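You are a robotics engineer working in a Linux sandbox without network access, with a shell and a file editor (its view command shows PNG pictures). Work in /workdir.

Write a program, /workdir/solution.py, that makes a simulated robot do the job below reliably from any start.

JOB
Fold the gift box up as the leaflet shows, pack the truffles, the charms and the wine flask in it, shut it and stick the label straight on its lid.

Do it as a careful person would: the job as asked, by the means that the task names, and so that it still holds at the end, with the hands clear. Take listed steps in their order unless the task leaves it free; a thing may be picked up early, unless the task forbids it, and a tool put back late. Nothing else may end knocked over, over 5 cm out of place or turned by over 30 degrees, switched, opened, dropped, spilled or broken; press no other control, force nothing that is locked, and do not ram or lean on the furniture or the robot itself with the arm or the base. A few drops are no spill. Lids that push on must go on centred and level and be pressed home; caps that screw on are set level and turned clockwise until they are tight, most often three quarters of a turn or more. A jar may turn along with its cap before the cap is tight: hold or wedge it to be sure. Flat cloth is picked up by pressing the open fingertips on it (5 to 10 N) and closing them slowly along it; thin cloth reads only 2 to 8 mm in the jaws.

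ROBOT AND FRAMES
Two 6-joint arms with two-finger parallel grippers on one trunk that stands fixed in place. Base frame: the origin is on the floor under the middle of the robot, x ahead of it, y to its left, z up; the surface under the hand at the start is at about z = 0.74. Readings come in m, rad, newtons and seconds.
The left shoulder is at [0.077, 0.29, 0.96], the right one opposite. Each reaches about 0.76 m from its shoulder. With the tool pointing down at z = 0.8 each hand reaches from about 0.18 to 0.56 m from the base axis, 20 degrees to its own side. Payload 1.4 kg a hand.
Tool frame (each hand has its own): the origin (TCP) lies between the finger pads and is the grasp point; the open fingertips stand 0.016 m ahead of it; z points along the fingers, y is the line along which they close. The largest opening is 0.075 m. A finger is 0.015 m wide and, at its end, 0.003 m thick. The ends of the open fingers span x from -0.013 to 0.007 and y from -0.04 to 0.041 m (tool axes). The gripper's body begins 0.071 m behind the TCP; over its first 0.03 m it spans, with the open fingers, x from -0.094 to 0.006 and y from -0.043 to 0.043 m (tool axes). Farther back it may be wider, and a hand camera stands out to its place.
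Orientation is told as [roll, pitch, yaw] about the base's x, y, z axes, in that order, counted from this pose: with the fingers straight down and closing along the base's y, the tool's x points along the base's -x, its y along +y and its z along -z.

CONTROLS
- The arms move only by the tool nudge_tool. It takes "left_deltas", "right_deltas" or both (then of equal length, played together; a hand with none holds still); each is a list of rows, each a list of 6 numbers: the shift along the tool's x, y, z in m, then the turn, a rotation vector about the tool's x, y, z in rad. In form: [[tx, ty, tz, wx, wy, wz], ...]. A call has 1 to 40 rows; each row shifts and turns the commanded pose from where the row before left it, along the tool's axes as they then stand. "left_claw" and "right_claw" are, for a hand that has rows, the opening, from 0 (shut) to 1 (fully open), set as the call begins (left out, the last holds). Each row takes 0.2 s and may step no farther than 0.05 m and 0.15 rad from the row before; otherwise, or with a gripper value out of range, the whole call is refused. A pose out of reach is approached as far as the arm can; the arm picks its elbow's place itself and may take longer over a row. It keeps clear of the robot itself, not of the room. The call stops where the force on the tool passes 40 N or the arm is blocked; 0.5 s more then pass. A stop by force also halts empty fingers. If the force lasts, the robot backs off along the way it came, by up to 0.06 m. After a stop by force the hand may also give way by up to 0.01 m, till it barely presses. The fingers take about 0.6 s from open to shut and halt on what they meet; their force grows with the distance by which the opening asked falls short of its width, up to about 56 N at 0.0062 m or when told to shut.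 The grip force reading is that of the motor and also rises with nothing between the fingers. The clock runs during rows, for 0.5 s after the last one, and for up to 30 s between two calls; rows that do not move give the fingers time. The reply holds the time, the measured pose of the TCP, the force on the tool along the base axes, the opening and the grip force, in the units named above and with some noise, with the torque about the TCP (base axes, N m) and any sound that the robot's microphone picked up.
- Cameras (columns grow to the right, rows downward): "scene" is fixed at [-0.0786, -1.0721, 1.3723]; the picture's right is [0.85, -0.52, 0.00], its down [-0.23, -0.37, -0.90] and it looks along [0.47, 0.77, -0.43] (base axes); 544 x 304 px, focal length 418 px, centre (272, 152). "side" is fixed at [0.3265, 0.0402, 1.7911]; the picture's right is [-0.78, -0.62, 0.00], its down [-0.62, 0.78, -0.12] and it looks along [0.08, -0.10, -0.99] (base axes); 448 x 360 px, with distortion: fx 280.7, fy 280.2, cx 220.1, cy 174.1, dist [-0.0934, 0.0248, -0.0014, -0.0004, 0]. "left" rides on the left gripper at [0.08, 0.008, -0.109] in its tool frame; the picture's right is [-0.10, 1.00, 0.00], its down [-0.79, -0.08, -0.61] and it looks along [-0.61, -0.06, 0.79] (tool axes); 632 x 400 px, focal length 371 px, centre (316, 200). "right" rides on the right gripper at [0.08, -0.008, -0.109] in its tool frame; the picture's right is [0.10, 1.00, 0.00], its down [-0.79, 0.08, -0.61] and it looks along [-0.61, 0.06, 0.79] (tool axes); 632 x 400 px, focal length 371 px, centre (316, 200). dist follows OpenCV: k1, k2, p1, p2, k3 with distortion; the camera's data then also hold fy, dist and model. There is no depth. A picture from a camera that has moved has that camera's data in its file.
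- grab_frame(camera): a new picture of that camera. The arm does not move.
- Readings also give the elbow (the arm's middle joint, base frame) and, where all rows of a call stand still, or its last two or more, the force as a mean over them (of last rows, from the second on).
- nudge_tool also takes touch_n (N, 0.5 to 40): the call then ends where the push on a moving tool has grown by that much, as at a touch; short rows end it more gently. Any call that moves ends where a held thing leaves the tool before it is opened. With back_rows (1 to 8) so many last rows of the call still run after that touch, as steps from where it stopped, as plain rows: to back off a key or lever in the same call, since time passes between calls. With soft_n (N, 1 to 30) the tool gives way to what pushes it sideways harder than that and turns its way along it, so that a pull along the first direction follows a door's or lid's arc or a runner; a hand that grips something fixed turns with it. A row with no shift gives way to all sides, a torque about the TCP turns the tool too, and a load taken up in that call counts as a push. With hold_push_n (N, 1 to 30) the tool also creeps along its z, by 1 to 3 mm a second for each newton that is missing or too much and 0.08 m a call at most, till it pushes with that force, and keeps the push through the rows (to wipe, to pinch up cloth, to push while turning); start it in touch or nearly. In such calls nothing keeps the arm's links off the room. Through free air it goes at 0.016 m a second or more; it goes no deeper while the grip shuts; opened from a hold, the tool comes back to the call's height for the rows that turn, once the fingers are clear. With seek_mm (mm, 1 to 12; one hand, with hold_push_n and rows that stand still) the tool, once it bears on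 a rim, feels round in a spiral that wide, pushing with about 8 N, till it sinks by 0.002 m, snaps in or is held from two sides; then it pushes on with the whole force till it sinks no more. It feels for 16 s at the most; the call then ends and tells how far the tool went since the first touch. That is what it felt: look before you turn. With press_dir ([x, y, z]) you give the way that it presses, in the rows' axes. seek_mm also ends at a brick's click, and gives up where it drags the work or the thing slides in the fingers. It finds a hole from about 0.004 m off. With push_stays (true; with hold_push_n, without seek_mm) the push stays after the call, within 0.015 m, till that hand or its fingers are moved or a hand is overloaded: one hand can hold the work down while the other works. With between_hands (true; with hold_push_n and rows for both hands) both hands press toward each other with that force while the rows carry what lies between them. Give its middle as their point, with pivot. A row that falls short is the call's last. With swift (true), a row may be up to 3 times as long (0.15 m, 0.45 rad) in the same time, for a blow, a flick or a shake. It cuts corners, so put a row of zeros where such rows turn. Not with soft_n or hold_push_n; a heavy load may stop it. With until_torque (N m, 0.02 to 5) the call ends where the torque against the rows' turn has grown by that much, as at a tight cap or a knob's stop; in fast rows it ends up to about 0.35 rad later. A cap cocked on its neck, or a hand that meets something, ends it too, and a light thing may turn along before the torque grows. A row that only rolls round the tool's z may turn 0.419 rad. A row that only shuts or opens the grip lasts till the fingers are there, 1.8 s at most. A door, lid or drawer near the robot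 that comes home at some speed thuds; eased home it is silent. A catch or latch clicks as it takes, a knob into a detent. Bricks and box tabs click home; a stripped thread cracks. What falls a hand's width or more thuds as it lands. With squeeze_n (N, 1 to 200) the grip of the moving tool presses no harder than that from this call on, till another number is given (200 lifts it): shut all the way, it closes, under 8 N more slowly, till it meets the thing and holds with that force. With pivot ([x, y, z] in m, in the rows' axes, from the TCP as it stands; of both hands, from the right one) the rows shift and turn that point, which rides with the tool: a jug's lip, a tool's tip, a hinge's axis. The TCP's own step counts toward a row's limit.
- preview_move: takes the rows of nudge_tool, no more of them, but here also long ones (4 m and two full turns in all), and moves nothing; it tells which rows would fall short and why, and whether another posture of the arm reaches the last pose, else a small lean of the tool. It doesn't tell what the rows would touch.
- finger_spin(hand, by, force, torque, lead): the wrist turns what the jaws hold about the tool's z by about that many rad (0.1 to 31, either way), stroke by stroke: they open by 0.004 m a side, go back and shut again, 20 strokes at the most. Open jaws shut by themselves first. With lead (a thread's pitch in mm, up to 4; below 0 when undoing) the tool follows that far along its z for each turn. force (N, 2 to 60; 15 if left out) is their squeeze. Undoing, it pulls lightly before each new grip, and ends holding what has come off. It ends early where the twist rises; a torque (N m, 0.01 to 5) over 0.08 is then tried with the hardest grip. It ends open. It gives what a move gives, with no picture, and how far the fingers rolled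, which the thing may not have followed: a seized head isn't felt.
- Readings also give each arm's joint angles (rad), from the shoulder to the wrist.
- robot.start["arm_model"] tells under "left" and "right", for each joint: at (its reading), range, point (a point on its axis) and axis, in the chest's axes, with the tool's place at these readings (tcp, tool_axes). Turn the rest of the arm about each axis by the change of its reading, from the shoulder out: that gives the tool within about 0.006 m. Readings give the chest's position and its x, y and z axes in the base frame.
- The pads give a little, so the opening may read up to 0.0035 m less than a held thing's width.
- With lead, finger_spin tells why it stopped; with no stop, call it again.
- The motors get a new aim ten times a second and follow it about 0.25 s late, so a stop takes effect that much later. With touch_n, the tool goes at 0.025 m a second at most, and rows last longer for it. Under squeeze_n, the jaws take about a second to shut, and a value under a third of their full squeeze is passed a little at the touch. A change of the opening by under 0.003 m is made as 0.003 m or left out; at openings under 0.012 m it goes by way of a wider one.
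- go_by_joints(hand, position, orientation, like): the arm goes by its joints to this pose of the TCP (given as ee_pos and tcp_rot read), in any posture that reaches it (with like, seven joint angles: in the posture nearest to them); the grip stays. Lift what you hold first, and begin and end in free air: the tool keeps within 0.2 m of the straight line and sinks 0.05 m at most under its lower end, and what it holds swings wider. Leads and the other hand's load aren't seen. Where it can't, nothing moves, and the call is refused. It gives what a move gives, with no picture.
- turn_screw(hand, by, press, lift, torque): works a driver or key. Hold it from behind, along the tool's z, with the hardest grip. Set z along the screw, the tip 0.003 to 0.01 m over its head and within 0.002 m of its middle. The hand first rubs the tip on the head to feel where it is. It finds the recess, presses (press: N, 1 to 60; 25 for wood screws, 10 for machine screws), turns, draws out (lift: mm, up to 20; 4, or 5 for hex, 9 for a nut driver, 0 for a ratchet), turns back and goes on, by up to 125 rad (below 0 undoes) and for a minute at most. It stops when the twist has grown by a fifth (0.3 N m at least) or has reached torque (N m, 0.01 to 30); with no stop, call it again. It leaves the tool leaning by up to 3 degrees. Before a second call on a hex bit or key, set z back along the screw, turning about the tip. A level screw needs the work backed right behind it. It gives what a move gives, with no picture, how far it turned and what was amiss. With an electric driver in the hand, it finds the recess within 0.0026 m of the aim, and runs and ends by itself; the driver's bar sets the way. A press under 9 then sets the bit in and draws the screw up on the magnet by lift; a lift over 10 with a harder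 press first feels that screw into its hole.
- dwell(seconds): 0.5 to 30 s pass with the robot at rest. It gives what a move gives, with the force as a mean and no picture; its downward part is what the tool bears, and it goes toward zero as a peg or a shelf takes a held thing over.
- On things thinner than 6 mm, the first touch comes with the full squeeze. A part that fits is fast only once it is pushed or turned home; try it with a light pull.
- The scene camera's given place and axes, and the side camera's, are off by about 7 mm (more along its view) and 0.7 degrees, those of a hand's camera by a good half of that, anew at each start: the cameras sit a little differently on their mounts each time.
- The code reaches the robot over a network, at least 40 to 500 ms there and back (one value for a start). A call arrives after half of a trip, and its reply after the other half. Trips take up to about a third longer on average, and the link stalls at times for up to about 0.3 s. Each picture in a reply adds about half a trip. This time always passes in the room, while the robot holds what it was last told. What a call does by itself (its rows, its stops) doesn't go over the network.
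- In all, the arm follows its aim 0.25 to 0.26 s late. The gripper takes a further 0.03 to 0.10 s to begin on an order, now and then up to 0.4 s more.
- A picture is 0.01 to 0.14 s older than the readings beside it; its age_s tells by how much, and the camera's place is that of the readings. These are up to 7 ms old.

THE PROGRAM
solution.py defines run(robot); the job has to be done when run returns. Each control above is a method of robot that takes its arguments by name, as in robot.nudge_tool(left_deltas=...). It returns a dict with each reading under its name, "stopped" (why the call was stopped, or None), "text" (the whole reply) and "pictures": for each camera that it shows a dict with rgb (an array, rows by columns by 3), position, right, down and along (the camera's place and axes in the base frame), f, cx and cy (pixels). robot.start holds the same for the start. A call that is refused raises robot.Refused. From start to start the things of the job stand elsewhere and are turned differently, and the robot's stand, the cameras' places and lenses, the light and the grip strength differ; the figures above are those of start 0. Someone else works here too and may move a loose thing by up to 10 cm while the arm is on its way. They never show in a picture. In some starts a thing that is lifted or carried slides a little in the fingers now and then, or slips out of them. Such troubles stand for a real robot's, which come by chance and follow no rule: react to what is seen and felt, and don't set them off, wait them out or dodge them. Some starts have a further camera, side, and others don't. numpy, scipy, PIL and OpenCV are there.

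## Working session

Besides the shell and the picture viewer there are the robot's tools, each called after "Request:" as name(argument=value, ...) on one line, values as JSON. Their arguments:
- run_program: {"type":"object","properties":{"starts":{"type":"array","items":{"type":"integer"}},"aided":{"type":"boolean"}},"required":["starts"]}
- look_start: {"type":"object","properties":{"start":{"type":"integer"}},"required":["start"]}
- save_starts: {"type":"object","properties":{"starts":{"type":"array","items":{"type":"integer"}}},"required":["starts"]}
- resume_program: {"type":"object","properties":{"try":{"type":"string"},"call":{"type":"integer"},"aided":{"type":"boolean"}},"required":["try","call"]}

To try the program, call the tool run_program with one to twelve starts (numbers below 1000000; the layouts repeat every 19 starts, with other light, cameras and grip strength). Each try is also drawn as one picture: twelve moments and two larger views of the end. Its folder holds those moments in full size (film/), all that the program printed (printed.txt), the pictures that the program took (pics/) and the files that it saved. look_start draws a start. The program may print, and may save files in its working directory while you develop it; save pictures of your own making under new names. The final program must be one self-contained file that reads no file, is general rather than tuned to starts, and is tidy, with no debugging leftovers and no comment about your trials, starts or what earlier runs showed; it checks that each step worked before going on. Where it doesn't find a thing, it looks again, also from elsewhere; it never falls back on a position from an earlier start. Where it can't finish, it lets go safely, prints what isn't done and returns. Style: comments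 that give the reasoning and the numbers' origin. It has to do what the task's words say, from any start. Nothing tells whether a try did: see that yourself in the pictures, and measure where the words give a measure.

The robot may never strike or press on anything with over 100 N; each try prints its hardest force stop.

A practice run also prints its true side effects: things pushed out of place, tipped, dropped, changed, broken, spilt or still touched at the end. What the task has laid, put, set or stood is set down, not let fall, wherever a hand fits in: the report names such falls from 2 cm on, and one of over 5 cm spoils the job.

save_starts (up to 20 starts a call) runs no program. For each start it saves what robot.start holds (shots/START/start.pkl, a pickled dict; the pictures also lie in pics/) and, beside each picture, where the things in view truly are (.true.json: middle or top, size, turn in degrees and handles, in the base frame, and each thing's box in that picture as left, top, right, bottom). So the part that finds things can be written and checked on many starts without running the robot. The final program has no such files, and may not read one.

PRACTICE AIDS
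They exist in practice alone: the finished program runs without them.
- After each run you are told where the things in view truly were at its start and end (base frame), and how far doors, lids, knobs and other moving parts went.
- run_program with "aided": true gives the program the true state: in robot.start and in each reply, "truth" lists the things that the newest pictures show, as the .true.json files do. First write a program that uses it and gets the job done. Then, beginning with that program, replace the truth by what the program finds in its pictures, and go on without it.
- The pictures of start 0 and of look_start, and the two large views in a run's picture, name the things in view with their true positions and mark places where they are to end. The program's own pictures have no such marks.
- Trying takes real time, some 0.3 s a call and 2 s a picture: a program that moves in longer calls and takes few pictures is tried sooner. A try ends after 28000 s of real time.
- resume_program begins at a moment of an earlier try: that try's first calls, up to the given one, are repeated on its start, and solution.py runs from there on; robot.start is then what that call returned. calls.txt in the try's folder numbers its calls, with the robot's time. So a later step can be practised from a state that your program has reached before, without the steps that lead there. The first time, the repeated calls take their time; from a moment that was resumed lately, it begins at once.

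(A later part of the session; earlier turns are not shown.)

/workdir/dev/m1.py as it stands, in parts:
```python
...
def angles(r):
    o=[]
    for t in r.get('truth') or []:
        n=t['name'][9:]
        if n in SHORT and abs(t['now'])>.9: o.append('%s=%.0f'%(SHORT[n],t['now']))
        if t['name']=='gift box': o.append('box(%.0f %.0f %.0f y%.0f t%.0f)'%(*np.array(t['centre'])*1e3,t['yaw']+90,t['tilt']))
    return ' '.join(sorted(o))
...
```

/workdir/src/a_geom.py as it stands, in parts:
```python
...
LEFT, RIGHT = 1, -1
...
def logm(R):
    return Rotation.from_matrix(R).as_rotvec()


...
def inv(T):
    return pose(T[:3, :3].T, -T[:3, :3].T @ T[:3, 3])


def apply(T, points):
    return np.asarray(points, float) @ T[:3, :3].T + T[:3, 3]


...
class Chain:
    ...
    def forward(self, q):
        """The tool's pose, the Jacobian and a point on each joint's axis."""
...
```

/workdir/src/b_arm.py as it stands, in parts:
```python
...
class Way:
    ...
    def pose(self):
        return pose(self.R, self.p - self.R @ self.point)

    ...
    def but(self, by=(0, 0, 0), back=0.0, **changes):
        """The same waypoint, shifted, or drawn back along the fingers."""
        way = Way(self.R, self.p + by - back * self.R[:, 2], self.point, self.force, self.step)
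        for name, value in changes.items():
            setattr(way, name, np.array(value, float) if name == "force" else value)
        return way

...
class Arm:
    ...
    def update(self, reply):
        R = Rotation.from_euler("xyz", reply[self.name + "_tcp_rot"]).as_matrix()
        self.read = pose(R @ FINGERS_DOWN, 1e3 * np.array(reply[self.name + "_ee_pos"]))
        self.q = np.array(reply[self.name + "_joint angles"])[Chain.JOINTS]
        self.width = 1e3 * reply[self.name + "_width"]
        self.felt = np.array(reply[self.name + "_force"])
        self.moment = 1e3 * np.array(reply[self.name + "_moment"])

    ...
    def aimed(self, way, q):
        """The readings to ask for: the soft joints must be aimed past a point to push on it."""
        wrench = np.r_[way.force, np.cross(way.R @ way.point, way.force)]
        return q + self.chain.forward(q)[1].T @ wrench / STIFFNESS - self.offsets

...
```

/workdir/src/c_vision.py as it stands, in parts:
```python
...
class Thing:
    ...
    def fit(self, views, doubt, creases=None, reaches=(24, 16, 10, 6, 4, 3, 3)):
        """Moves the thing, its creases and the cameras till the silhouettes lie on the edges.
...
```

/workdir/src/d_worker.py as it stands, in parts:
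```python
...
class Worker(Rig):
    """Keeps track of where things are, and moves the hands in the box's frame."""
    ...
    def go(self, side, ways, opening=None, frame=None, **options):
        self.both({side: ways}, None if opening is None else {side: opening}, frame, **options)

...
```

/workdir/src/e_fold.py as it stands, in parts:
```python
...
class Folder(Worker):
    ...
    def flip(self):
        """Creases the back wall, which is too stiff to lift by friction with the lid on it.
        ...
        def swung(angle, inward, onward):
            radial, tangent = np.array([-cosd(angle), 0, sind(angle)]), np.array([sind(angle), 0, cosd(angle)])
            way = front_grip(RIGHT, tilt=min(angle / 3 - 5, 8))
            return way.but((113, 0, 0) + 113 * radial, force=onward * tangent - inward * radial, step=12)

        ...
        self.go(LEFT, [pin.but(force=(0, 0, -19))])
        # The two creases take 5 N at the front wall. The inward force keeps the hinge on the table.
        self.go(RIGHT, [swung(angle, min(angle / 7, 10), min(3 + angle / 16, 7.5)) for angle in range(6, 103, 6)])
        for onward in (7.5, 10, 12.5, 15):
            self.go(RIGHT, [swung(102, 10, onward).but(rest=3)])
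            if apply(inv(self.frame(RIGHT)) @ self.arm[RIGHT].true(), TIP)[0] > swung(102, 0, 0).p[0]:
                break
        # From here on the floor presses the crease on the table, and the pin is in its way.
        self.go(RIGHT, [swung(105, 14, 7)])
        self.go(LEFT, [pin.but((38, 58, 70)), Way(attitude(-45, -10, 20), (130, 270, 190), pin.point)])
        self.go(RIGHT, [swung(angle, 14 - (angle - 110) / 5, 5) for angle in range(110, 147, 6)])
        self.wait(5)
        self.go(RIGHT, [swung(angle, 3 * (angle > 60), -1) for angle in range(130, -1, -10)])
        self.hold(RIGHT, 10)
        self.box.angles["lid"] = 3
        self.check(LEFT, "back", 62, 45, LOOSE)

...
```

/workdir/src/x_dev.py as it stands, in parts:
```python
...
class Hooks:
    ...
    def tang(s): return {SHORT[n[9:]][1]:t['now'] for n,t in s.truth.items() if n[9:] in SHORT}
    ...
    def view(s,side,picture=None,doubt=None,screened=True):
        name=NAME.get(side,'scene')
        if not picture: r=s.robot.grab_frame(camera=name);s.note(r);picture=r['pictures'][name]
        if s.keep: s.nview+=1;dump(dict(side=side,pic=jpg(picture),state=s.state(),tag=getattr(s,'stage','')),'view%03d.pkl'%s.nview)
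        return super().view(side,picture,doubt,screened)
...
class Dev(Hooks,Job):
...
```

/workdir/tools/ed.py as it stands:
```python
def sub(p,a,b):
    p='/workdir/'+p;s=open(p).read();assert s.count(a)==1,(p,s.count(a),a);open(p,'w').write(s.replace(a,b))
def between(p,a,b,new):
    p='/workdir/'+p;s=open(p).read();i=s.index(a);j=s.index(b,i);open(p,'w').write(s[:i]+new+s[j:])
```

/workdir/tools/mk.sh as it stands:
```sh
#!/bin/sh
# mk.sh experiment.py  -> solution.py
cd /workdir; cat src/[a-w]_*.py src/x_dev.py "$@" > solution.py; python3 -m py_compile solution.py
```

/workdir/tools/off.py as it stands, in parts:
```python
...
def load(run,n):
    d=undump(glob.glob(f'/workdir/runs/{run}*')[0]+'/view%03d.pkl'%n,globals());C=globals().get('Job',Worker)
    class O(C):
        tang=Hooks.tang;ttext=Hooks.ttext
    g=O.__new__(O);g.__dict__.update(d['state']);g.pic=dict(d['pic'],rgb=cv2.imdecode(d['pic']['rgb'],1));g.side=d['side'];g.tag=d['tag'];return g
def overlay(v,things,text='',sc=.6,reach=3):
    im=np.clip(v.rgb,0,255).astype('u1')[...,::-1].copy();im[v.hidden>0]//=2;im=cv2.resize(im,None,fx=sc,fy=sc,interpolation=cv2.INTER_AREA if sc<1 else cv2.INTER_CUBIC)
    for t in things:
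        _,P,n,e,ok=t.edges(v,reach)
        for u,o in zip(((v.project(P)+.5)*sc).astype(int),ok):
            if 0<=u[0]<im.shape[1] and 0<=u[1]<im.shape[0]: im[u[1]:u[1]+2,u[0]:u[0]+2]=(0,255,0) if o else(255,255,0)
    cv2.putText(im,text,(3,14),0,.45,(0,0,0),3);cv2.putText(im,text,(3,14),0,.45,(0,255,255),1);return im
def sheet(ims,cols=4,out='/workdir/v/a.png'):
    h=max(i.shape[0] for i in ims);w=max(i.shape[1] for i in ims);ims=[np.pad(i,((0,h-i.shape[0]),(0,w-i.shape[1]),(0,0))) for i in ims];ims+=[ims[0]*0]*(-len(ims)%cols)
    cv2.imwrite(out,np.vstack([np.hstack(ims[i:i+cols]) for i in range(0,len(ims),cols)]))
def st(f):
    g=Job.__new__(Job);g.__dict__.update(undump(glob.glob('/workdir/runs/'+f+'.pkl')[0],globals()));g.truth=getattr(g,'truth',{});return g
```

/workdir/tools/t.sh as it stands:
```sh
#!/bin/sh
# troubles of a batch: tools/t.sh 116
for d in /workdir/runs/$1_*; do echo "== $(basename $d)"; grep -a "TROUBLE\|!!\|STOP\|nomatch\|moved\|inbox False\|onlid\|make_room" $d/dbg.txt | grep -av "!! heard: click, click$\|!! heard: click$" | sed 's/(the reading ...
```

Request:
run_program(starts=[133,135,137,140,142,146,147,150], aided=true)

```text
start 133: the program ran to its end; ended at 86 s after 47 calls; force stops 0; side effects: none; picture: runs/118_start133/film.png
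truly, at the start (base frame, m): gift box middle [0.431, -0.088, 0.741], turned -102.0 degrees; truffles middle [0.476, 0.268, 0.753], turned -105.0 degrees; gift box inside top [0.435, -0.089, 0.743], turned -102.0 degrees; charms middle [0.394, 0.29, 0.753], turned -105.0 degrees; wine flask middle [0.558, 0.246, 0.755], turned -15.0 degrees; label middle [0.502, -0.408, 0.815], turned -110.0 degrees; gift box front wall middle [0.341, -0.069, 0.741], turned to 0.0 degrees (shut 90.0, open 0.0); gift box right front ear middle [0.319, -0.182, 0.741], turned to -0.0 degrees (shut 90.0, open 0.0); gift box right outer wall middle [0.404, -0.214, 0.741], turned to -0.0 degrees (shut 90.0, open 0.0); gift box left front ear middle [0.366, 0.043, 0.741], turned to -0.0 degrees (shut 90.0, open 0.0); gift box left inner wall middle [0.474, 0.114, 0.741], turned to 0.0 degrees (shut 90.0, open 0.0); gift tray middle [0.476, 0.268, 0.746], turned -105.0 degrees; gift box left wall top middle [0.466, 0.076, 0.741], turned to 0.0 degrees (shut 90.0, open 0.0); gift box right wall top middle [0.396, -0.252, 0.741], turned to 0.0 degrees (shut 90.0, open 0.0); gift box left outer wall middle [0.458, 0.038, 0.741], turned to -0.0 degrees (shut 90.0, open 0.0); gift box right inner wall middle [0.388, -0.29, 0.741], turned to 0.0 degrees (shut 90.0, open 0.0)
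truly, at the end (base frame, m): gift box middle [0.431, -0.088, 0.741], turned -102.0 degrees; truffles middle [0.476, 0.268, 0.753], turned -105.0 degrees; gift box inside top [0.435, -0.089, 0.743], turned -102.0 degrees; charms middle [0.394, 0.29, 0.753], turned -105.0 degrees; wine flask middle [0.558, 0.246, 0.755], turned -15.0 degrees; label middle [0.502, -0.408, 0.815], turned -110.0 degrees; gift tray middle [0.476, 0.268, 0.746], turned -105.0 degrees; gift box right inner wall middle [0.388, -0.29, 0.741], turned to 0.0 degrees (shut 90.0, open 0.0); gift box left inner wall middle [0.474, 0.114, 0.741], turned to 0.0 degrees (shut 90.0, open 0.0); gift box right wall top middle [0.396, -0.252, 0.741], turned to 0.0 degrees (shut 90.0, open 0.0); label feeder middle [0.542, -0.423, 0.777], turned -110.0 degrees; gift box right outer wall middle [0.404, -0.214, 0.741], turned to -0.0 degrees (shut 90.0, open 0.0); gift box left front ear middle [0.366, 0.043, 0.741], turned to -0.0 degrees (shut 90.0, open 0.0); gift box left wall top middle [0.466, 0.076, 0.741], turned to 0.0 degrees (shut 90.0, open 0.0); door lever middle [0.089, 0.572, 1.021], turned to -0.0 degrees (shut 0.0, open 40.0); gift box right front ear middle [0.319, -0.182, 0.741], turned to -0.0 degrees (shut 90.0, open 0.0)
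truly, parts that move: gift box front wall turns from 90 (shut) to 0 (open) degrees: 0 at the start, 0 to 0 on the way, 0 at the end; gift box right front ear turns from 90 (shut) to 0 (open) degrees: -0 at the start, -0 to -0 on the way, -0 at the end; gift box right outer wall turns from 90 (shut) to 0 (open) degrees: -0 at the start, -0 to -0 on the way, -0 at the end; gift box left front ear turns from 90 (shut) to 0 (open) degrees: -0 at the start, -0 to -0 on the way, -0 at the end; gift box left inner wall turns from 90 (shut) to 0 (open) degrees: 0 at the start, 0 to 0 on the way, 0 at the end; gift box left wall top turns from 90 (shut) to 0 (open) degrees: 0 at the start, 0 to 0 on the way, 0 at the end; gift box right wall top turns from 90 (shut) to 0 (open) degrees: 0 at the start, 0 to 0 on the way, 0 at the end; gift box left outer wall turns from 90 (shut) to 0 (open) degrees: -0 at the start, -0 to -0 on the way, -0 at the end
STOP finding the things the tray or the label feeder isn't found

start 135: the program ran to its end; ended at 862 s after 395 calls; force stops 0; side effects: none; picture: runs/118_start135/film.png
truly, at the start (base frame, m): gift box middle [0.384, 0.037, 0.741], turned -110.0 degrees; truffles middle [0.471, 0.39, 0.753], turned -82.0 degrees; gift box inside top [0.387, 0.036, 0.743], turned -110.0 degrees; charms middle [0.387, 0.378, 0.753], turned -82.0 degrees; wine flask middle [0.555, 0.403, 0.755], turned 8.0 degrees; label middle [0.399, -0.316, 0.815], turned -74.0 degrees; gift box right front ear middle [0.259, -0.039, 0.741], turned to -0.0 degrees (shut 90.0, open 0.0); gift box front wall middle [0.298, 0.069, 0.741], turned to 0.0 degrees (shut 90.0, open 0.0); gift box right outer wall middle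 [0.339, -0.084, 0.741], turned to -0.0 degrees (shut 90.0, open 0.0); gift box right wall top middle [0.325, -0.12, 0.741], turned to 0.0 degrees (shut 90.0, open 0.0); gift box right inner wall middle [0.312, -0.156, 0.741], turned to 0.0 degrees (shut 90.0, open 0.0); gift box right back ear middle [0.428, -0.102, 0.741], turned to 0.0 degrees (shut 90.0, open 0.0); gift box back wall middle [0.47, 0.005, 0.741], turned to -0.0 degrees (shut 90.0, open 0.0); gift box left front ear middle [0.339, 0.177, 0.741], turned to -0.0 degrees (shut 90.0, open 0.0); gift box left outer wall middle [0.429, 0.158, 0.741], turned to -0.0 degrees (shut 90.0, open 0.0); gift box left wall top middle [0.442, 0.195, 0.741], turned to 0.0 degrees (shut 90.0, open 0.0)
truly, at the end (base frame, m): gift box middle [0.332, 0.007, 0.741], turned -82.0 degrees; truffles middle [0.331, 0.022, 0.751], turned -82.0 degrees; wine flask middle [0.334, 0.017, 0.786], turned 6.0 degrees; label middle [0.335, -0.014, 0.812], turned -83.0 degrees; label feeder middle [0.44, -0.304, 0.777], turned -74.0 degrees; gift box left wall top middle [0.319, 0.096, 0.812], turned to 91.1 degrees (shut 90.0, open 0.0); gift tray middle [0.471, 0.39, 0.746], turned -82.0 degrees; gift box left outer wall middle [0.319, 0.099, 0.777], turned to 89.6 degrees (shut 90.0, open 0.0); gift box left back ear middle [0.35, 0.1, 0.775], turned to 89.5 degrees (shut 90.0, open 0.0); gift box right wall top middle [0.346, -0.083, 0.812], turned to 92.8 degrees (shut 90.0, open 0.0); gift box left inner wall middle [0.32, 0.092, 0.777], turned to 88.3 degrees (shut 90.0, open 0.0); gift box left lid wing middle [0.322, 0.088, 0.784], turned to 89.8 degrees (shut 90.0, open 0.0); gift box left front ear middle [0.288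, 0.091, 0.776], turned to 89.5 degrees (shut 90.0, open 0.0); gift box right front ear middle [0.314, -0.087, 0.776], turned to 89.5 degrees (shut 90.0, open 0.0); gift box right outer wall middle [0.346, -0.086, 0.777], turned to 89.6 degrees (shut 90.0, open 0.0); gift box right inner wall middle [0.345, -0.079, 0.777], turned to 86.6 degrees (shut 90.0, open 0.0)
truly, parts that move: gift box right front ear turns from 90 (shut) to 0 (open) degrees: -0 at the start, -20.9 to 141 on the way, 89.5 at the end; gift box front wall turns from 90 (shut) to 0 (open) degrees: 0 at the start, -49.7 to 145.8 on the way, 89.4 at the end; gift box right outer wall turns from 90 (shut) to 0 (open) degrees: -0 at the start, -9.1 to 90.4 on the way, 89.6 at the end; gift box right wall top turns from 90 (shut) to 0 (open) degrees: 0 at the start, -5.1 to 99.6 on the way, 92.8 at the end; gift box right inner wall turns from 90 (shut) to 0 (open) degrees: 0 at the start, -4.5 to 106.1 on the way, 86.6 at the end; gift box right back ear turns from 90 (shut) to 0 (open) degrees: 0 at the start, -2.9 to 140.6 on the way, 89.5 at the end; gift box back wall turns from 90 (shut) to 0 (open) degrees: -0 at the start, -0 to 140.4 on the way, 91 at the end; gift box left front ear turns from 90 (shut) to 0 (open) degrees: -0 at the start, -20.9 to 144.3 on the way, 89.5 at the end

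start 137: the program ran to its end; ended at 170 s after 82 calls; force stops 2, the hardest at 47 N; side effects: gift box front is still touched; picture: runs/118_start137/film.png
truly, at the start (base frame, m): gift box middle [0.351, -0.128, 0.741], turned -65.0 degrees; truffles middle [0.426, 0.174, 0.753], turned -98.0 degrees; gift box inside top [0.355, -0.126, 0.743], turned -65.0 degrees; charms middle [0.342, 0.186, 0.753], turned -98.0 degrees; wine flask middle [0.51, 0.162, 0.755], turned -8.0 degrees; label middle [0.375, -0.527, 0.815], turned -105.0 degrees; gift box right front ear middle [0.318, -0.271, 0.741], turned to -0.0 degrees (shut 90.0, open 0.0); gift box front wall middle [0.268, -0.167, 0.741], turned to 0.0 degrees (shut 90.0, open 0.0); gift box right outer wall middle [0.406, -0.245, 0.741], turned to -0.0 degrees (shut 90.0, open 0.0); gift box left inner wall middle [0.263, 0.059, 0.741], turned to 0.0 degrees (shut 90.0, open 0.0); gift box right wall top middle [0.422, -0.28, 0.741], turned to 0.0 degrees (shut 90.0, open 0.0); gift box left wall top middle [0.28, 0.024, 0.741], turned to 0.0 degrees (shut 90.0, open 0.0); gift box left outer wall middle [0.296, -0.011, 0.741], turned to -0.0 degrees (shut 90.0, open 0.0); gift box right inner wall middle [0.439, -0.314, 0.741], turned to 0.0 degrees (shut 90.0, open 0.0); gift box right back ear middle [0.482, -0.194, 0.741], turned to 0.0 degrees (shut 90.0, open 0.0); gift box left back ear middle [0.384, 0.015, 0.741], turned to 0.0 degrees (shut 90.0, open 0.0)
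truly, at the end (base frame, m): gift box middle [0.348, -0.144, 0.742], turned -89.0 degrees; truffles middle [0.427, 0.179, 0.753], turned -97.0 degrees; gift box inside top [0.352, -0.144, 0.743], turned -89.0 degrees; charms middle [0.343, 0.189, 0.753], turned -97.0 degrees; wine flask middle [0.511, 0.169, 0.755], turned -7.0 degrees; label middle [0.375, -0.527, 0.815], turned -105.0 degrees; gift box right front ear middle [0.293, -0.26, 0.776], turned to 1.4 degrees (shut 90.0, open 0.0); gift box front wall middle [0.289, -0.145, 0.777], turned to 86.1 degrees (shut 90.0, open 0.0); gift box right outer wall middle [0.351, -0.273, 0.742], turned to 0.5 degrees (shut 90.0, open 0.0); gift box right wall top middle [0.352, -0.312, 0.742], turned to 0.0 degrees (shut 90.0, open 0.0); gift box right back ear middle [0.421, -0.257, 0.773], turned to 0.3 degrees (shut 90.0, open 0.0); gift box back wall middle [0.419, -0.142, 0.774], turned to 66.1 degrees (shut 90.0, open 0.0); gift box right inner wall middle [0.353, -0.35, 0.742], turned to -0.0 degrees (shut 90.0, open 0.0); gift box right lid wing middle [0.455, -0.25, 0.857], turned to 0.4 degrees (shut 90.0, open 0.0); gift box left front ear middle [0.287, -0.03, 0.776], turned to 0.5 degrees (shut 90.0, open 0.0); gift box lid middle [0.453, -0.141, 0.858], turned to 3.1 degrees (shut 90.0, open 0.0)
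truly, parts that move: gift box right front ear turns from 90 (shut) to 0 (open) degrees: -0 at the start, -0 to 1.5 on the way, 1.4 at the end; gift box front wall turns from 90 (shut) to 0 (open) degrees: 0 at the start, -61.6 to 87.7 on the way, 86.1 at the end; gift box right outer wall turns from 90 (shut) to 0 (open) degrees: -0 at the start, -3.8 to 0.5 on the way, 0.5 at the end; gift box left inner wall turns from 90 (shut) to 0 (open) degrees: 0 at the start, 0 to 0 on the way, -0 at the end; gift box right wall top turns from 90 (shut) to 0 (open) degrees: 0 at the start, 0 to 0.1 on the way, 0 at the end; gift box left wall top turns from 90 (shut) to 0 (open) degrees: 0 at the start, 0 to 0 on the way, -0 at the end; gift box left outer wall turns from 90 (shut) to 0 (open) degrees: -0 at the start, -0.3 to 2.3 on the way, -0.3 at the end; gift box right inner wall turns from 90 (shut) to 0 (open) degrees: 0 at the start, 0 to 0 on the way, -0 at the end
STOP raising the front and back walls stopped in row 10 (right hand): the force on the tool passed its limit at 43 N (the readings are from after the stop); the commanded pose is now the measured one

start 140: the program ran to its end; ended at 774 s after 338 calls; force stops 0; side effects: gift box front is still touched; picture: runs/118_start140/film.png
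truly, at the start (base frame, m): gift box middle [0.383, 0.024, 0.741], turned -70.0 degrees; truffles middle [0.388, 0.352, 0.753], turned 74.0 degrees; gift box inside top [0.387, 0.026, 0.743], turned -70.0 degrees; charms middle [0.47, 0.328, 0.753], turned 74.0 degrees; wine flask middle [0.307, 0.376, 0.755], turned 164.0 degrees; label middle [0.395, -0.358, 0.815], turned -105.0 degrees; gift tray middle [0.388, 0.352, 0.746], turned 74.0 degrees; label feeder middle [0.437, -0.369, 0.777], turned -105.0 degrees; gift box left inner wall middle [0.313, 0.218, 0.741], turned to 0.0 degrees (shut 90.0, open 0.0); gift box left wall top middle [0.326, 0.182, 0.741], turned to 0.0 degrees (shut 90.0, open 0.0); gift box left outer wall middle [0.339, 0.146, 0.741], turned to -0.0 degrees (shut 90.0, open 0.0); gift box left back ear middle [0.429, 0.164, 0.741], turned to 0.0 degrees (shut 90.0, open 0.0); gift box left lid wing middle [0.517, 0.189, 0.741], turned to 0.0 degrees (shut 90.0, open 0.0); gift box left front ear middle [0.259, 0.101, 0.741], turned to -0.0 degrees (shut 90.0, open 0.0); gift box back wall middle [0.47, 0.056, 0.741], turned to -0.0 degrees (shut 90.0, open 0.0); gift box right inner wall middle [0.454, -0.169, 0.741], turned to 0.0 degrees (shut 90.0, open 0.0)
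truly, at the end (base frame, m): gift box middle [0.344, 0.01, 0.741], turned -79.0 degrees; truffles middle [0.341, 0.02, 0.751], turned -78.0 degrees; gift box inside top [0.348, 0.011, 0.743], turned -79.0 degrees; charms middle [0.343, 0.011, 0.768], turned 101.0 degrees; wine flask middle [0.343, 0.014, 0.786], turned 11.0 degrees; label middle [0.395, -0.358, 0.815], turned -105.0 degrees; gift box right front ear middle [0.331, -0.084, 0.775], turned to 89.5 degrees (shut 90.0, open 0.0); gift box front wall middle [0.289, -0.001, 0.777], turned to 90.6 degrees (shut 90.0, open 0.0); gift box right wall top middle [0.361, -0.079, 0.812], turned to 93.2 degrees (shut 90.0, open 0.0); gift box right inner wall middle [0.361, -0.075, 0.777], turned to 86.2 degrees (shut 90.0, open 0.0); gift box right outer wall middle [0.362, -0.082, 0.777], turned to 89.6 degrees (shut 90.0, open 0.0); gift box right back ear middle [0.392, -0.073, 0.776], turned to 89.5 degrees (shut 90.0, open 0.0); gift box right lid wing middle [0.392, -0.063, 0.868], turned to 93.0 degrees (shut 90.0, open 0.0); gift box back wall middle [0.4, 0.021, 0.777], turned to 89.4 degrees (shut 90.0, open 0.0); gift box lid middle [0.403, 0.021, 0.867], turned to -1.4 degrees (shut 90.0, open 0.0); gift box left lid wing middle [0.361, 0.097, 0.868], turned to 89.0 degrees (shut 90.0, open 0.0)
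truly, parts that move: gift box left inner wall turns from 90 (shut) to 0 (open) degrees: 0 at the start, 0 to 110.3 on the way, 87.5 at the end; gift box left wall top turns from 90 (shut) to 0 (open) degrees: 0 at the start, 0 to 94.3 on the way, 91.8 at the end; gift box left outer wall turns from 90 (shut) to 0 (open) degrees: -0 at the start, -0.5 to 90.4 on the way, 89.6 at the end; gift box left back ear turns from 90 (shut) to 0 (open) degrees: 0 at the start, 0 to 126 on the way, 89.5 at the end; gift box left lid wing turns from 90 (shut) to 0 (open) degrees: 0 at the start, -0.4 to 155.2 on the way, 89 at the end; gift box left front ear turns from 90 (shut) to 0 (open) degrees: -0 at the start, -19.5 to 145.8 on the way, 89.5 at the end; gift box back wall turns from 90 (shut) to 0 (open) degrees: -0 at the start, -0.1 to 140.3 on the way, 89.4 at the end; gift box right inner wall turns from 90 (shut) to 0 (open) degrees: 0 at the start, -0.1 to 110.1 on the way, 86.2 at the end
STOP shutting the box the box isn't seen

start 142: the program ran to its end; ended at 949 s after 408 calls; force stops 1, the hardest at 41 N; side effects: none; picture: runs/118_start142/film.png
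truly, at the start (base frame, m): gift box middle [0.432, -0.109, 0.741], turned -71.0 degrees; truffles middle [0.419, 0.245, 0.753], turned -94.0 degrees; gift box inside top [0.436, -0.108, 0.743], turned -71.0 degrees; charms middle [0.335, 0.251, 0.753], turned -94.0 degrees; wine flask middle [0.504, 0.239, 0.755], turned -4.0 degrees; label middle [0.365, -0.444, 0.815], turned -109.0 degrees; gift box front wall middle [0.345, -0.139, 0.741], turned to 0.0 degrees (shut 90.0, open 0.0); gift box right front ear middle [0.384, -0.248, 0.741], turned to -0.0 degrees (shut 90.0, open 0.0); gift box left inner wall middle [0.364, 0.085, 0.741], turned to 0.0 degrees (shut 90.0, open 0.0); gift box right outer wall middle [0.475, -0.231, 0.741], turned to -0.0 degrees (shut 90.0, open 0.0); gift box left wall top middle [0.377, 0.049, 0.741], turned to 0.0 degrees (shut 90.0, open 0.0); gift box left front ear middle [0.309, -0.03, 0.741], turned to -0.0 degrees (shut 90.0, open 0.0); gift box right wall top middle [0.487, -0.268, 0.741], turned to 0.0 degrees (shut 90.0, open 0.0); gift box left outer wall middle [0.39, 0.013, 0.741], turned to -0.0 degrees (shut 90.0, open 0.0); gift box right inner wall middle [0.5, -0.304, 0.741], turned to 0.0 degrees (shut 90.0, open 0.0); gift tray middle [0.419, 0.245, 0.746], turned -94.0 degrees
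truly, at the end (base frame, m): gift box middle [0.334, 0.001, 0.741], turned -81.0 degrees; gift box inside top [0.338, 0.002, 0.743], turned -81.0 degrees; charms middle [0.333, 0.0, 0.768], turned -81.0 degrees; label middle [0.336, -0.02, 0.812], turned -82.0 degrees; label feeder middle [0.405, -0.458, 0.777], turned -109.0 degrees; gift tray middle [0.42, 0.246, 0.746], turned -94.0 degrees; gift box left wall top middle [0.32, 0.09, 0.812], turned to 91.5 degrees (shut 90.0, open 0.0); gift box left outer wall middle [0.319, 0.093, 0.777], turned to 89.6 degrees (shut 90.0, open 0.0); gift box left back ear middle [0.35, 0.095, 0.775], turned to 89.5 degrees (shut 90.0, open 0.0); gift box right wall top middle [0.349, -0.088, 0.812], turned to 92.8 degrees (shut 90.0, open 0.0); gift box left lid wing middle [0.323, 0.083, 0.784], turned to 89.2 degrees (shut 90.0, open 0.0); gift box left inner wall middle [0.32, 0.086, 0.777], turned to 88.0 degrees (shut 90.0, open 0.0); gift box left front ear middle [0.289, 0.085, 0.776], turned to 89.5 degrees (shut 90.0, open 0.0); gift box right front ear middle [0.318, -0.093, 0.776], turned to 89.5 degrees (shut 90.0, open 0.0); gift box right outer wall middle [0.35, -0.091, 0.777], turned to 89.6 degrees (shut 90.0, open 0.0); gift box right inner wall middle [0.348, -0.084, 0.777], turned to 86.6 degrees (shut 90.0, open 0.0)
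truly, parts that move: gift box front wall turns from 90 (shut) to 0 (open) degrees: 0 at the start, -53.7 to 148 on the way, 89.4 at the end; gift box right front ear turns from 90 (shut) to 0 (open) degrees: -0 at the start, -30.9 to 144.1 on the way, 89.5 at the end; gift box left inner wall turns from 90 (shut) to 0 (open) degrees: 0 at the start, 0 to 112 on the way, 88 at the end; gift box right outer wall turns from 90 (shut) to 0 (open) degrees: -0 at the start, -4.1 to 90.4 on the way, 89.6 at the end; gift box left wall top turns from 90 (shut) to 0 (open) degrees: 0 at the start, 0 to 97.7 on the way, 91.5 at the end; gift box left front ear turns from 90 (shut) to 0 (open) degrees: -0 at the start, -30.5 to 146.9 on the way, 89.5 at the end; gift box right wall top turns from 90 (shut) to 0 (open) degrees: 0 at the start, 0 to 99.5 on the way, 92.8 at the end; gift box left outer wall turns from 90 (shut) to 0 (open) degrees: -0 at the start, -0.9 to 90.4 on the way, 89.6 at the end

start 146: the program ran to its end; ended at 872 s after 403 calls; force stops 1, the hardest at 41 N; side effects: none; picture: runs/118_start146/film.png
truly, at the start (base frame, m): gift box middle [0.362, -0.05, 0.741], turned -108.0 degrees; truffles middle [0.423, 0.322, 0.753], turned -73.0 degrees; gift box inside top [0.366, -0.051, 0.743], turned -108.0 degrees; charms middle [0.342, 0.297, 0.753], turned -73.0 degrees; wine flask middle [0.505, 0.347, 0.755], turned 17.0 degrees; label middle [0.386, -0.453, 0.815], turned -71.0 degrees; gift box right outer wall middle [0.322, -0.173, 0.741], turned to -0.0 degrees (shut 90.0, open 0.0); gift box right front ear middle [0.24, -0.132, 0.741], turned to -0.0 degrees (shut 90.0, open 0.0); gift box front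 wall middle [0.275, -0.022, 0.741], turned to 0.0 degrees (shut 90.0, open 0.0); gift box right wall top middle [0.311, -0.21, 0.741], turned to 0.0 degrees (shut 90.0, open 0.0); gift box right back ear middle [0.413, -0.188, 0.741], turned to 0.0 degrees (shut 90.0, open 0.0); gift box back wall middle [0.45, -0.078, 0.741], turned to -0.0 degrees (shut 90.0, open 0.0); gift box right inner wall middle [0.299, -0.246, 0.741], turned to 0.0 degrees (shut 90.0, open 0.0); gift tray middle [0.423, 0.322, 0.746], turned -73.0 degrees; gift box left front ear middle [0.311, 0.087, 0.741], turned to -0.0 degrees (shut 90.0, open 0.0); gift box left outer wall middle [0.401, 0.073, 0.741], turned to -0.0 degrees (shut 90.0, open 0.0)
truly, at the end (base frame, m): gift box middle [0.388, 0.013, 0.741], turned -73.0 degrees; truffles middle [0.384, 0.028, 0.751], turned -73.0 degrees; gift box inside top [0.392, 0.014, 0.743], turned -73.0 degrees; charms middle [0.387, 0.016, 0.768], turned -73.0 degrees; wine flask middle [0.389, 0.019, 0.786], turned 17.0 degrees; label middle [0.392, -0.008, 0.812], turned -73.0 degrees; gift tray middle [0.423, 0.322, 0.746], turned -73.0 degrees; label feeder middle [0.427, -0.439, 0.777], turned -71.0 degrees; gift box left wall top middle [0.361, 0.099, 0.812], turned to 91.9 degrees (shut 90.0, open 0.0); gift box left outer wall middle [0.36, 0.103, 0.777], turned to 89.6 degrees (shut 90.0, open 0.0); gift box left back ear middle [0.391, 0.108, 0.775], turned to 89.5 degrees (shut 90.0, open 0.0); gift box left inner wall middle [0.363, 0.096, 0.777], turned to 87.5 degrees (shut 90.0, open 0.0); gift box left lid wing middle [0.366, 0.091, 0.784], turned to 93.4 degrees (shut 90.0, open 0.0); gift box left front ear middle [0.331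, 0.09, 0.776], turned to 89.5 degrees (shut 90.0, open 0.0); gift box right front ear middle [0.385, -0.082, 0.776], turned to 89.5 degrees (shut 90.0, open 0.0); gift box right wall top middle [0.415, -0.073, 0.812], turned to 92.8 degrees (shut 90.0, open 0.0)
truly, parts that move: gift box right outer wall turns from 90 (shut) to 0 (open) degrees: -0 at the start, -4.1 to 90.4 on the way, 89.6 at the end; gift box right front ear turns from 90 (shut) to 0 (open) degrees: -0 at the start, -27.5 to 143.2 on the way, 89.5 at the end; gift box front wall turns from 90 (shut) to 0 (open) degrees: 0 at the start, -48.2 to 146.5 on the way, 89.4 at the end; gift box right wall top turns from 90 (shut) to 0 (open) degrees: 0 at the start, 0 to 99.6 on the way, 92.8 at the end; gift box right back ear turns from 90 (shut) to 0 (open) degrees: 0 at the start, -2.4 to 145.4 on the way, 89.5 at the end; gift box back wall turns from 90 (shut) to 0 (open) degrees: -0 at the start, -0.1 to 140 on the way, 91 at the end; gift box right inner wall turns from 90 (shut) to 0 (open) degrees: 0 at the start, 0 to 109.8 on the way, 86.6 at the end; gift box left front ear turns from 90 (shut) to 0 (open) degrees: -0 at the start, -26.2 to 141.2 on the way, 89.5 at the end

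start 147: the program ran to its end; ended at 209 s after 102 calls; force stops 1, the hardest at 47 N; side effects: gift box front is still touched; gift box right back ear is still touched; picture: runs/118_start147/film.png
truly, at the start (base frame, m): gift box middle [0.362, 0.0, 0.741], turned -74.0 degrees; truffles middle [0.394, 0.405, 0.753], turned -72.0 degrees; gift box inside top [0.366, 0.001, 0.743], turned -74.0 degrees; charms middle [0.313, 0.379, 0.753], turned -72.0 degrees; wine flask middle [0.475, 0.43, 0.755], turned 18.0 degrees; label middle [0.341, -0.348, 0.815], turned -60.0 degrees; label feeder middle [0.378, -0.327, 0.777], turned -60.0 degrees; gift tray middle [0.394, 0.405, 0.746], turned -72.0 degrees; gift box left inner wall middle [0.307, 0.199, 0.741], turned to 0.0 degrees (shut 90.0, open 0.0); gift box left wall top middle [0.317, 0.162, 0.741], turned to 0.0 degrees (shut 90.0, open 0.0); gift box left outer wall middle [0.327, 0.125, 0.741], turned to -0.0 degrees (shut 90.0, open 0.0); gift box left back ear middle [0.418, 0.135, 0.741], turned to 0.0 degrees (shut 90.0, open 0.0); gift box right inner wall middle [0.417, -0.198, 0.741], turned to 0.0 degrees (shut 90.0, open 0.0); gift box right wall top middle [0.407, -0.161, 0.741], turned to 0.0 degrees (shut 90.0, open 0.0); gift box left front ear middle [0.244, 0.087, 0.741], turned to -0.0 degrees (shut 90.0, open 0.0); gift box right front ear middle [0.306, -0.135, 0.741], turned to -0.0 degrees (shut 90.0, open 0.0)
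truly, at the end (base frame, m): gift box middle [0.216, -0.016, 0.778], turned -93.0 degrees; truffles middle [0.394, 0.405, 0.753], turned -72.0 degrees; gift box inside top [0.212, -0.016, 0.779], turned -93.0 degrees; charms middle [0.313, 0.379, 0.753], turned -72.0 degrees; wine flask middle [0.475, 0.43, 0.755], turned 18.0 degrees; label middle [0.341, -0.348, 0.815], turned -60.0 degrees; gift box right front ear middle [0.254, -0.133, 0.779], turned to 1.4 degrees (shut 90.0, open 0.0); gift box right lid wing middle [0.233, -0.125, 0.741], turned to 0.0 degrees (shut 90.0, open 0.0); gift box front wall middle [0.259, -0.018, 0.78], turned to -129.6 degrees (shut 90.0, open 0.0); gift box right outer wall middle [0.209, -0.145, 0.779], turned to -1.3 degrees (shut 90.0, open 0.0); gift box lid middle [0.239, -0.017, 0.741], turned to 78.3 degrees (shut 90.0, open 0.0); gift box right back ear middle [0.17, -0.129, 0.777], turned to -2.9 degrees (shut 90.0, open 0.0); gift box right wall top middle [0.208, -0.184, 0.779], turned to -1.0 degrees (shut 90.0, open 0.0); gift box back wall middle [0.177, -0.014, 0.776], turned to 137.5 degrees (shut 90.0, open 0.0); gift box tuck flap middle [0.326, -0.022, 0.742], turned to 0.5 degrees (shut 90.0, open 0.0); gift box right inner wall middle [0.207, -0.222, 0.781], turned to -1.1 degrees (shut 90.0, open 0.0)
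truly, parts that move: gift box left inner wall turns from 90 (shut) to 0 (open) degrees: 0 at the start, 0 to 0 on the way, -0 at the end; gift box left wall top turns from 90 (shut) to 0 (open) degrees: 0 at the start, 0 to 0 on the way, -0 at the end; gift box left outer wall turns from 90 (shut) to 0 (open) degrees: -0 at the start, -0.4 to 0.6 on the way, -0.4 at the end; gift box left back ear turns from 90 (shut) to 0 (open) degrees: 0 at the start, 0 to 0.4 on the way, 0.4 at the end; gift box right inner wall turns from 90 (shut) to 0 (open) degrees: 0 at the start, -4.9 to 0 on the way, -1.1 at the end; gift box right wall top turns from 90 (shut) to 0 (open) degrees: 0 at the start, -5.5 to 0 on the way, -1 at the end; gift box left front ear turns from 90 (shut) to 0 (open) degrees: -0 at the start, -0 to 1.3 on the way, 1.3 at the end; gift box right front ear turns from 90 (shut) to 0 (open) degrees: -0 at the start, -0 to 5 on the way, 1.4 at the end
STOP raising the front and back walls the box isn't seen

start 150: the program ran to its end; ended at 946 s after 396 calls; force stops 0; side effects: none; picture: runs/118_start150/film.png
truly, at the start (base frame, m): gift box middle [0.463, -0.119, 0.741], turned -99.0 degrees; truffles middle [0.468, 0.218, 0.753], turned -67.0 degrees; gift box inside top [0.467, -0.12, 0.743], turned -99.0 degrees; charms middle [0.39, 0.184, 0.753], turned -67.0 degrees; wine flask middle [0.547, 0.251, 0.755], turned 23.0 degrees; label middle [0.402, -0.514, 0.815], turned -127.0 degrees; gift box right front ear middle [0.355, -0.219, 0.741], turned to -0.0 degrees (shut 90.0, open 0.0); gift box front wall middle [0.372, -0.105, 0.741], turned to 0.0 degrees (shut 90.0, open 0.0); gift box right outer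 wall middle [0.443, -0.247, 0.741], turned to -0.0 degrees (shut 90.0, open 0.0); gift box left front ear middle [0.391, 0.009, 0.741], turned to -0.0 degrees (shut 90.0, open 0.0); gift box right wall top middle [0.437, -0.285, 0.741], turned to 0.0 degrees (shut 90.0, open 0.0); gift box right inner wall middle [0.431, -0.323, 0.741], turned to 0.0 degrees (shut 90.0, open 0.0); gift box left inner wall middle [0.495, 0.085, 0.741], turned to 0.0 degrees (shut 90.0, open 0.0); gift box left wall top middle [0.489, 0.047, 0.741], turned to 0.0 degrees (shut 90.0, open 0.0); gift box left outer wall middle [0.483, 0.008, 0.741], turned to -0.0 degrees (shut 90.0, open 0.0); gift tray middle [0.468, 0.218, 0.746], turned -67.0 degrees
truly, at the end (base frame, m): gift box middle [0.349, -0.026, 0.741], turned -76.0 degrees; truffles middle [0.346, -0.016, 0.751], turned -77.0 degrees; gift box inside top [0.353, -0.025, 0.743], turned -76.0 degrees; charms middle [0.347, -0.028, 0.768], turned -77.0 degrees; wine flask middle [0.346, -0.023, 0.786], turned 13.0 degrees; label middle [0.351, -0.045, 0.812], turned -77.0 degrees; gift box right wall top middle [0.37, -0.113, 0.812], turned to 92.7 degrees (shut 90.0, open 0.0); gift tray middle [0.463, 0.224, 0.746], turned -70.0 degrees; gift box right front ear middle [0.339, -0.121, 0.776], turned to 89.5 degrees (shut 90.0, open 0.0); gift box right outer wall middle [0.371, -0.117, 0.777], turned to 89.6 degrees (shut 90.0, open 0.0); gift box right inner wall middle [0.369, -0.11, 0.777], turned to 86.7 degrees (shut 90.0, open 0.0); gift box right lid wing middle [0.37, -0.104, 0.784], turned to 92.4 degrees (shut 90.0, open 0.0); gift box left wall top middle [0.327, 0.062, 0.813], turned to 90.3 degrees (shut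 90.0, open 0.0); gift box right back ear middle [0.4, -0.106, 0.775], turned to 89.5 degrees (shut 90.0, open 0.0); gift box left outer wall middle [0.326, 0.065, 0.777], turned to 89.6 degrees (shut 90.0, open 0.0); door lever middle [0.089, 0.472, 1.021], turned to -0.0 degrees (shut 0.0, open 40.0)
truly, parts that move: gift box right front ear turns from 90 (shut) to 0 (open) degrees: -0 at the start, -23.5 to 142.8 on the way, 89.5 at the end; gift box front wall turns from 90 (shut) to 0 (open) degrees: 0 at the start, -53.7 to 146.9 on the way, 89.4 at the end; gift box right outer wall turns from 90 (shut) to 0 (open) degrees: -0 at the start, -4.2 to 90.4 on the way, 89.6 at the end; gift box left front ear turns from 90 (shut) to 0 (open) degrees: -0 at the start, -23.5 to 146.2 on the way, 89.5 at the end; gift box right wall top turns from 90 (shut) to 0 (open) degrees: 0 at the start, 0 to 99.6 on the way, 92.7 at the end; gift box right inner wall turns from 90 (shut) to 0 (open) degrees: 0 at the start, -0.1 to 110.5 on the way, 86.7 at the end; gift box left inner wall turns from 90 (shut) to 0 (open) degrees: 0 at the start, 0 to 112.2 on the way, 89.1 at the end; gift box left wall top turns from 90 (shut) to 0 (open) degrees: 0 at the start, 0 to 94.5 on the way, 90.3 at the end
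```

```bash
cd /workdir; tools/t.sh 118 | grep -v "onlid\|make_room"; for r in 137 147; do echo; sed 's/(the readings are.*|/|/; s/the force on the tool passed its limit at//' runs/118_start$r/dbg.txt | cut -c1-130 | grep -av '!!'; done
```

```text
== 118_start133
STOP finding the things the tray or the label feeder isn't found
== 118_start135
== 118_start137
   !! stopped in row 19 (right hand):  47 N 
167 c70 flip  TROUBLE stopped in row 19 (right hand):  47 N 
   !! stopped in row 10 (right hand):  43 N 
STOP raising the front and back walls stopped in row 10 (right hand):  43 N 
== 118_start140
    nomatch v79 0.69
    nomatch v81 0.69
    nomatch v85 0.65
    nomatch v87 0.65
    nomatch v89 0.69
762 c315 fold_wing L TROUBLE the box isn't seen | box(344 10 y11 t0)
    nomatch v91 0.61
    nomatch v93 0.65
    nomatch v95 0.66
STOP shutting the box the box isn't seen
== 118_start142
   !! heard: click, click stopped in row 3 (left hand):  41 N 
   !! stopped in row 13 (left hand): the held thing left the tool; the commanded pose is now the measured one
== 118_start146
   !! the left forearm leant on something, up to 4 N
   !! the left forearm leant on something, up to 4 N
   !! heard: click, click stopped in row 2 (left hand):  41 N 
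== 118_start147
110 c33 lift_front  TROUBLE the jaws have missed it | box(362 0 y16 t0)
   !! stopped in row 20 (right hand):  47 N 
194 c82 flip  TROUBLE stopped in row 20 (right hand):  47 N 
    nomatch v28 0.14
    nomatch v30 0.13
    nomatch v32 0.14
STOP raising the front and back walls the box isn't seen
== 118_start150

56 cal t box e(-4.9 -4.9 y-0.5) [ 0.8  0.8 -0.9  0.6  1.0  4.0] [-0.9 -0.7  0.9  0.7 -0.3  0.0]
72 survey  tray e(-1.2 -3.1 y-1.2) eeder e(-11.7 -4.5 y-0.2)
SAVED s1 call 33 t=72
    look R v20 q1.00  e(-5.3 -5.6 y-0.3)  sh [ 0.2 -1.3  1.4]
90 c37 make_room R | b=30 box(365 -126 y26 t0)
    look R v22 q1.00  e(-5.2 -6.1 y-0.1)  sh [0.1 0.3 1.1]
95 c46 make_room R |  box(365 -126 y26 t0)
    look L v24 q0.88  e(-5.0 -5.7 y-0.8)  sh [-1.1 -0.5 -0.3]
126 c33 lift_front  | F~71 box(366 -126 y27 t0)
134 c65 carry R   | F=84 box(330 -138 y2 t0)
    look L v26 q1.00  e(-4.5 -3.2 y-0.9)  sh [-0.9 -0.0 -0.1]
167 c70 flip  TROUBLE stopped in row 19 (right hand):  47 N | B=76 F=20 L~17 box(342 -141 y0 t76)
STOP raising the front and back walls stopped in row 10 (right hand):  43 N (the readings are from after the stop); the commanded 

60 cal t box e(9.7 16.8 y2.2) [-2.2  0.9 -0.7  1.9  2.8 -1.2] [ 3.0 -1.0  0.7 -6.5  0.1  1.5]
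76 survey  tray e(-9.9 23.8 y2.1) eeder e(19.6 18.8 y2.2)
SAVED s1 call 33 t=76
    settle off 2.7
    look R v20 q0.99  e(10.0 16.2 y2.0)  sh [-1.2 -0.3  1.1]
82 c37 make_room R |  box(362 0 y16 t0)
110 c33 lift_front  TROUBLE the jaws have missed it |  box(362 0 y16 t0)
    look R v22 q0.98  e(10.0 15.9 y2.0)  sh [-1.1 -0.4  1.1]
119 c58 make_room R |  box(362 0 y16 t0)
    look L v24 q0.99  e(10.0 15.2 y2.1)  sh [ 0.3 -1.2 -0.7]
152 c54 lift_front  | F~71 box(362 0 y16 t0)
161 c77 carry R   | F=83 b=30 box(318 -19 y-2 t1)
    look L v26 q0.95  e(9.9 13.4 y2.8)  sh [ 0.9 -0.8  0.2]
194 c82 flip  TROUBLE stopped in row 20 (right hand):  47 N | B=98 F=-12 L~20 box(345 -19 y-3 t98)
    settle off 2.7
    nomatch v28 0.14
    settle off 3.0
    nomatch v30 0.13
    nomatch v32 0.14
STOP raising the front and back walls the box isn't seen
```

```bash
cd /workdir; sed -n '71,84p' runs/118_start137/calls.txt | tr '\n' ';'; cat > /tmp/t1.py <<'E'
import sys;sys.path.insert(0,'/workdir/tools')
from off import *
for f in('118_start137/c70','118_start147/c82'):
    g=st(f);A=g.arm[-1];cm=A.command;n=[0]
    def c(way):
        r=cm(way);T=pose(None,A.shift)@A.chain.forward(A.q_told)[0];n[0]+=1
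        e=np.degrees(np.linalg.norm(logm(T[:3,:3].T@way.R)))
        if n[0]%4==0 or e>1: print(n[0],apply(inv(g.box.frame),way.p).round(),np.degrees(A.aimed(way,A.q_told)).round(),'%.1f %.1f'%(np.linalg.norm(apply(T,way.point)-way.p),e))
        return r
    def snd(p,o):
        if -1 in p: print('--',len(p[-1]))
    A.command=c;g._send=snd;g.wait=g.check=g.touch=lambda *a:0
    g.flip()
E
python3 /tmp/t1.py | awk '/--/||NR%1==0' | head -70
```

```text
71 140.6 s nudge_tool;72 142.2 s nudge_tool;73 143.1 s nudge_tool;74 148.6 s nudge_tool;75 150.0 s nudge_tool;76 151.4 s nudge_tool;77 152.2 s nudge_tool;78 155.0 s nudge_tool;79 157.0 s nudge_tool;80 162.6 s dwell;81 167.0 s nudge_tool;82 169.6 s nudge_tool;4 [-65.0 -62.0  58.0] [ 13.0  -2.0 148.0  22.0  61.0 -77.0] 0.0 0.0
8 [-55.0 -62.0  81.0] [ 11.0  -0.0 139.0  31.0  60.0 -79.0] 0.0 0.0
12 [-41.0 -62.0 101.0] [ 10.0   4.0 129.0  39.0  60.0 -81.0] 0.0 0.0
16 [-15.0 -62.0 126.0] [  9.0   8.0 119.0  44.0  61.0 -84.0] 0.0 0.0
20 [ 28.0 -63.0 145.0] [  8.0  16.0 106.0  50.0  63.0 -85.0] 0.0 0.0
24 [ 74.0 -64.0 145.0] [  7.0  26.0  92.0  59.0  63.0 -85.0] 0.0 0.0
-- 24
-- 4
-- 4
-- 4
28 [ 74.0 -64.0 145.0] [  7.0  26.0  92.0  50.0  65.0 -87.0] 0.0 0.0
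-- 4
-- 2
32 [101.0 -64.0 136.0] [  7.0  32.0  86.0  67.0  64.0 -83.0] 0.0 0.0
36 [138.0 -65.0 107.0] [  7.0  42.0  76.0  69.0  62.0 -83.0] 0.0 0.0
-- 7
40 [124.0 -65.0 121.0] [  7.0  38.0  79.0  70.0  60.0 -83.0] 0.0 0.0
44 [ 90.0 -64.0 141.0] [  7.0  29.0  88.0  69.0  60.0 -82.0] 0.0 0.0
48 [ 51.0 -64.0 148.0] [  8.0  20.0  99.0  65.0  60.0 -82.0] 0.0 0.0
52 [ 12.0 -63.0 141.0] [  9.0  13.0 111.0  59.0  60.0 -81.0] 0.0 0.0
56 [-22.0 -62.0 121.0] [ 10.0   7.0 122.0  54.0  60.0 -80.0] 0.0 0.0
60 [-49.0 -62.0  91.0] [ 11.0   2.0 135.0  42.0  60.0 -78.0] 0.0 0.0
64 [-66.0 -61.0  55.0] [ 13.0  -2.0 149.0  24.0  62.0 -76.0] 0.0 0.0
-- 29
68 [-67.0 -61.0  35.0] [ 13.0   4.0 150.0  20.0  64.0 -77.0] 0.0 0.0
-- 3
4 [-62.0 -62.0  58.0] [ 38.0   9.0 138.0  15.0  70.0 -47.0] 0.0 0.0
8 [-53.0 -62.0  81.0] [ 35.0   9.0 130.0  24.0  68.0 -50.0] 0.0 0.0
12 [-38.0 -62.0 101.0] [ 32.0  12.0 121.0  33.0  66.0 -53.0] 0.0 0.0
16 [-13.0 -62.0 126.0] [ 29.0  15.0 111.0  40.0  67.0 -57.0] 0.0 0.0
20 [ 30.0 -63.0 145.0] [ 25.0  22.0  98.0  49.0  68.0 -61.0] 0.0 0.0
24 [ 77.0 -63.0 145.0] [ 22.0  32.0  85.0  59.0  66.0 -64.0] 0.0 0.0
-- 24
-- 4
-- 4
-- 4
28 [ 77.0 -63.0 145.0] [ 22.0  32.0  84.0  52.0  70.0 -66.0] 0.0 0.0
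-- 4
-- 2
32 [103.0 -63.0 136.0] [ 21.0  39.0  78.0  68.0  63.0 -63.0] 0.0 0.0
36 [140.0 -63.0 107.0] [ 19.0  48.0  67.0  71.0  61.0 -65.0] 0.0 0.0
-- 7
40 [126.0 -63.0 121.0] [ 20.0  43.0  70.0  71.0  59.0 -64.0] 0.0 0.0
44 [ 92.0 -63.0 141.0] [ 22.0  35.0  80.0  68.0  60.0 -62.0] 0.0 0.0
48 [ 54.0 -63.0 148.0] [ 24.0  26.0  92.0  62.0  60.0 -60.0] 0.0 0.0
52 [ 15.0 -62.0 141.0] [ 27.0  19.0 103.0  55.0  61.0 -57.0] 0.0 0.0
56 [-19.0 -62.0 121.0] [ 30.0  14.0 114.0  48.0  61.0 -53.0] 0.0 0.0
60 [-46.0 -62.0  91.0] [ 34.0  11.0 126.0  35.0  63.0 -49.0] 0.0 0.0
64 [-64.0 -62.0  55.0] [ 39.0   9.0 139.0  16.0  69.0 -46.0] 0.0 0.0
-- 29
68 [-64.0 -62.0  35.0] [ 38.0  15.0 140.0  15.0  70.0 -46.0] 0.0 0.0
-- 3
```

```bash
cd /workdir; PYTHONPATH=tools python3 - <<'E'
from ed import *
sub('src/e_fold.py','''        self.go(RIGHT, [swung(105, 14, 7)])
''','''        self.go(RIGHT, [swung(105, 14, 7).but(rest=2)])
        lacking = np.clip(13 - self.arm[RIGHT].felt[2], -5, 8)      # the grip's height is not quite known
''')
sub('src/e_fold.py','''        self.go(RIGHT, [swung(angle, 3 * (angle > 60), -1) for angle in range(130, -1, -10)])
''','''        # Unless the hinge grips the table, the blank comes along and the floor stays on end.
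        self.go(RIGHT, [swung(angle, (8 + lacking) * np.clip(angle / 40 - 0.75, 0, 1), -1)
                        for angle in range(130, -1, -10)])
''')
E
cat > dev/k1.py <<'E'

def run(robot):
    g=robot.g=Dev(robot,'118_start137/c70',70);g.watch=('flip',);g.split=('flip',);g.keep=False
    try: g.flip()
    except Trouble as t: print('STOP',str(t)[:60])
E
tools/mk.sh dev/k1.py; cat > /tmp/t2.py <<'E'
import sys;sys.path.insert(0,'/workdir/tools')
from off import *
ims=[]
for n in (79,80,85,86):
    g=load('118_start140',n);v=Worker.view(g,g.side,g.pic);g.box.angles.update({k:a for k,a in g.tang().items() if k in(('wing',1),('wing',-1),'lid')});q=g.box.fit([v],(8,3));ims.append(overlay(v,[g.box],'%d %s q%.2f'%(n,g.tag,q),.75))
sheet(ims,2)
E
python3 /tmp/t2.py
```

```text
(no output)
```

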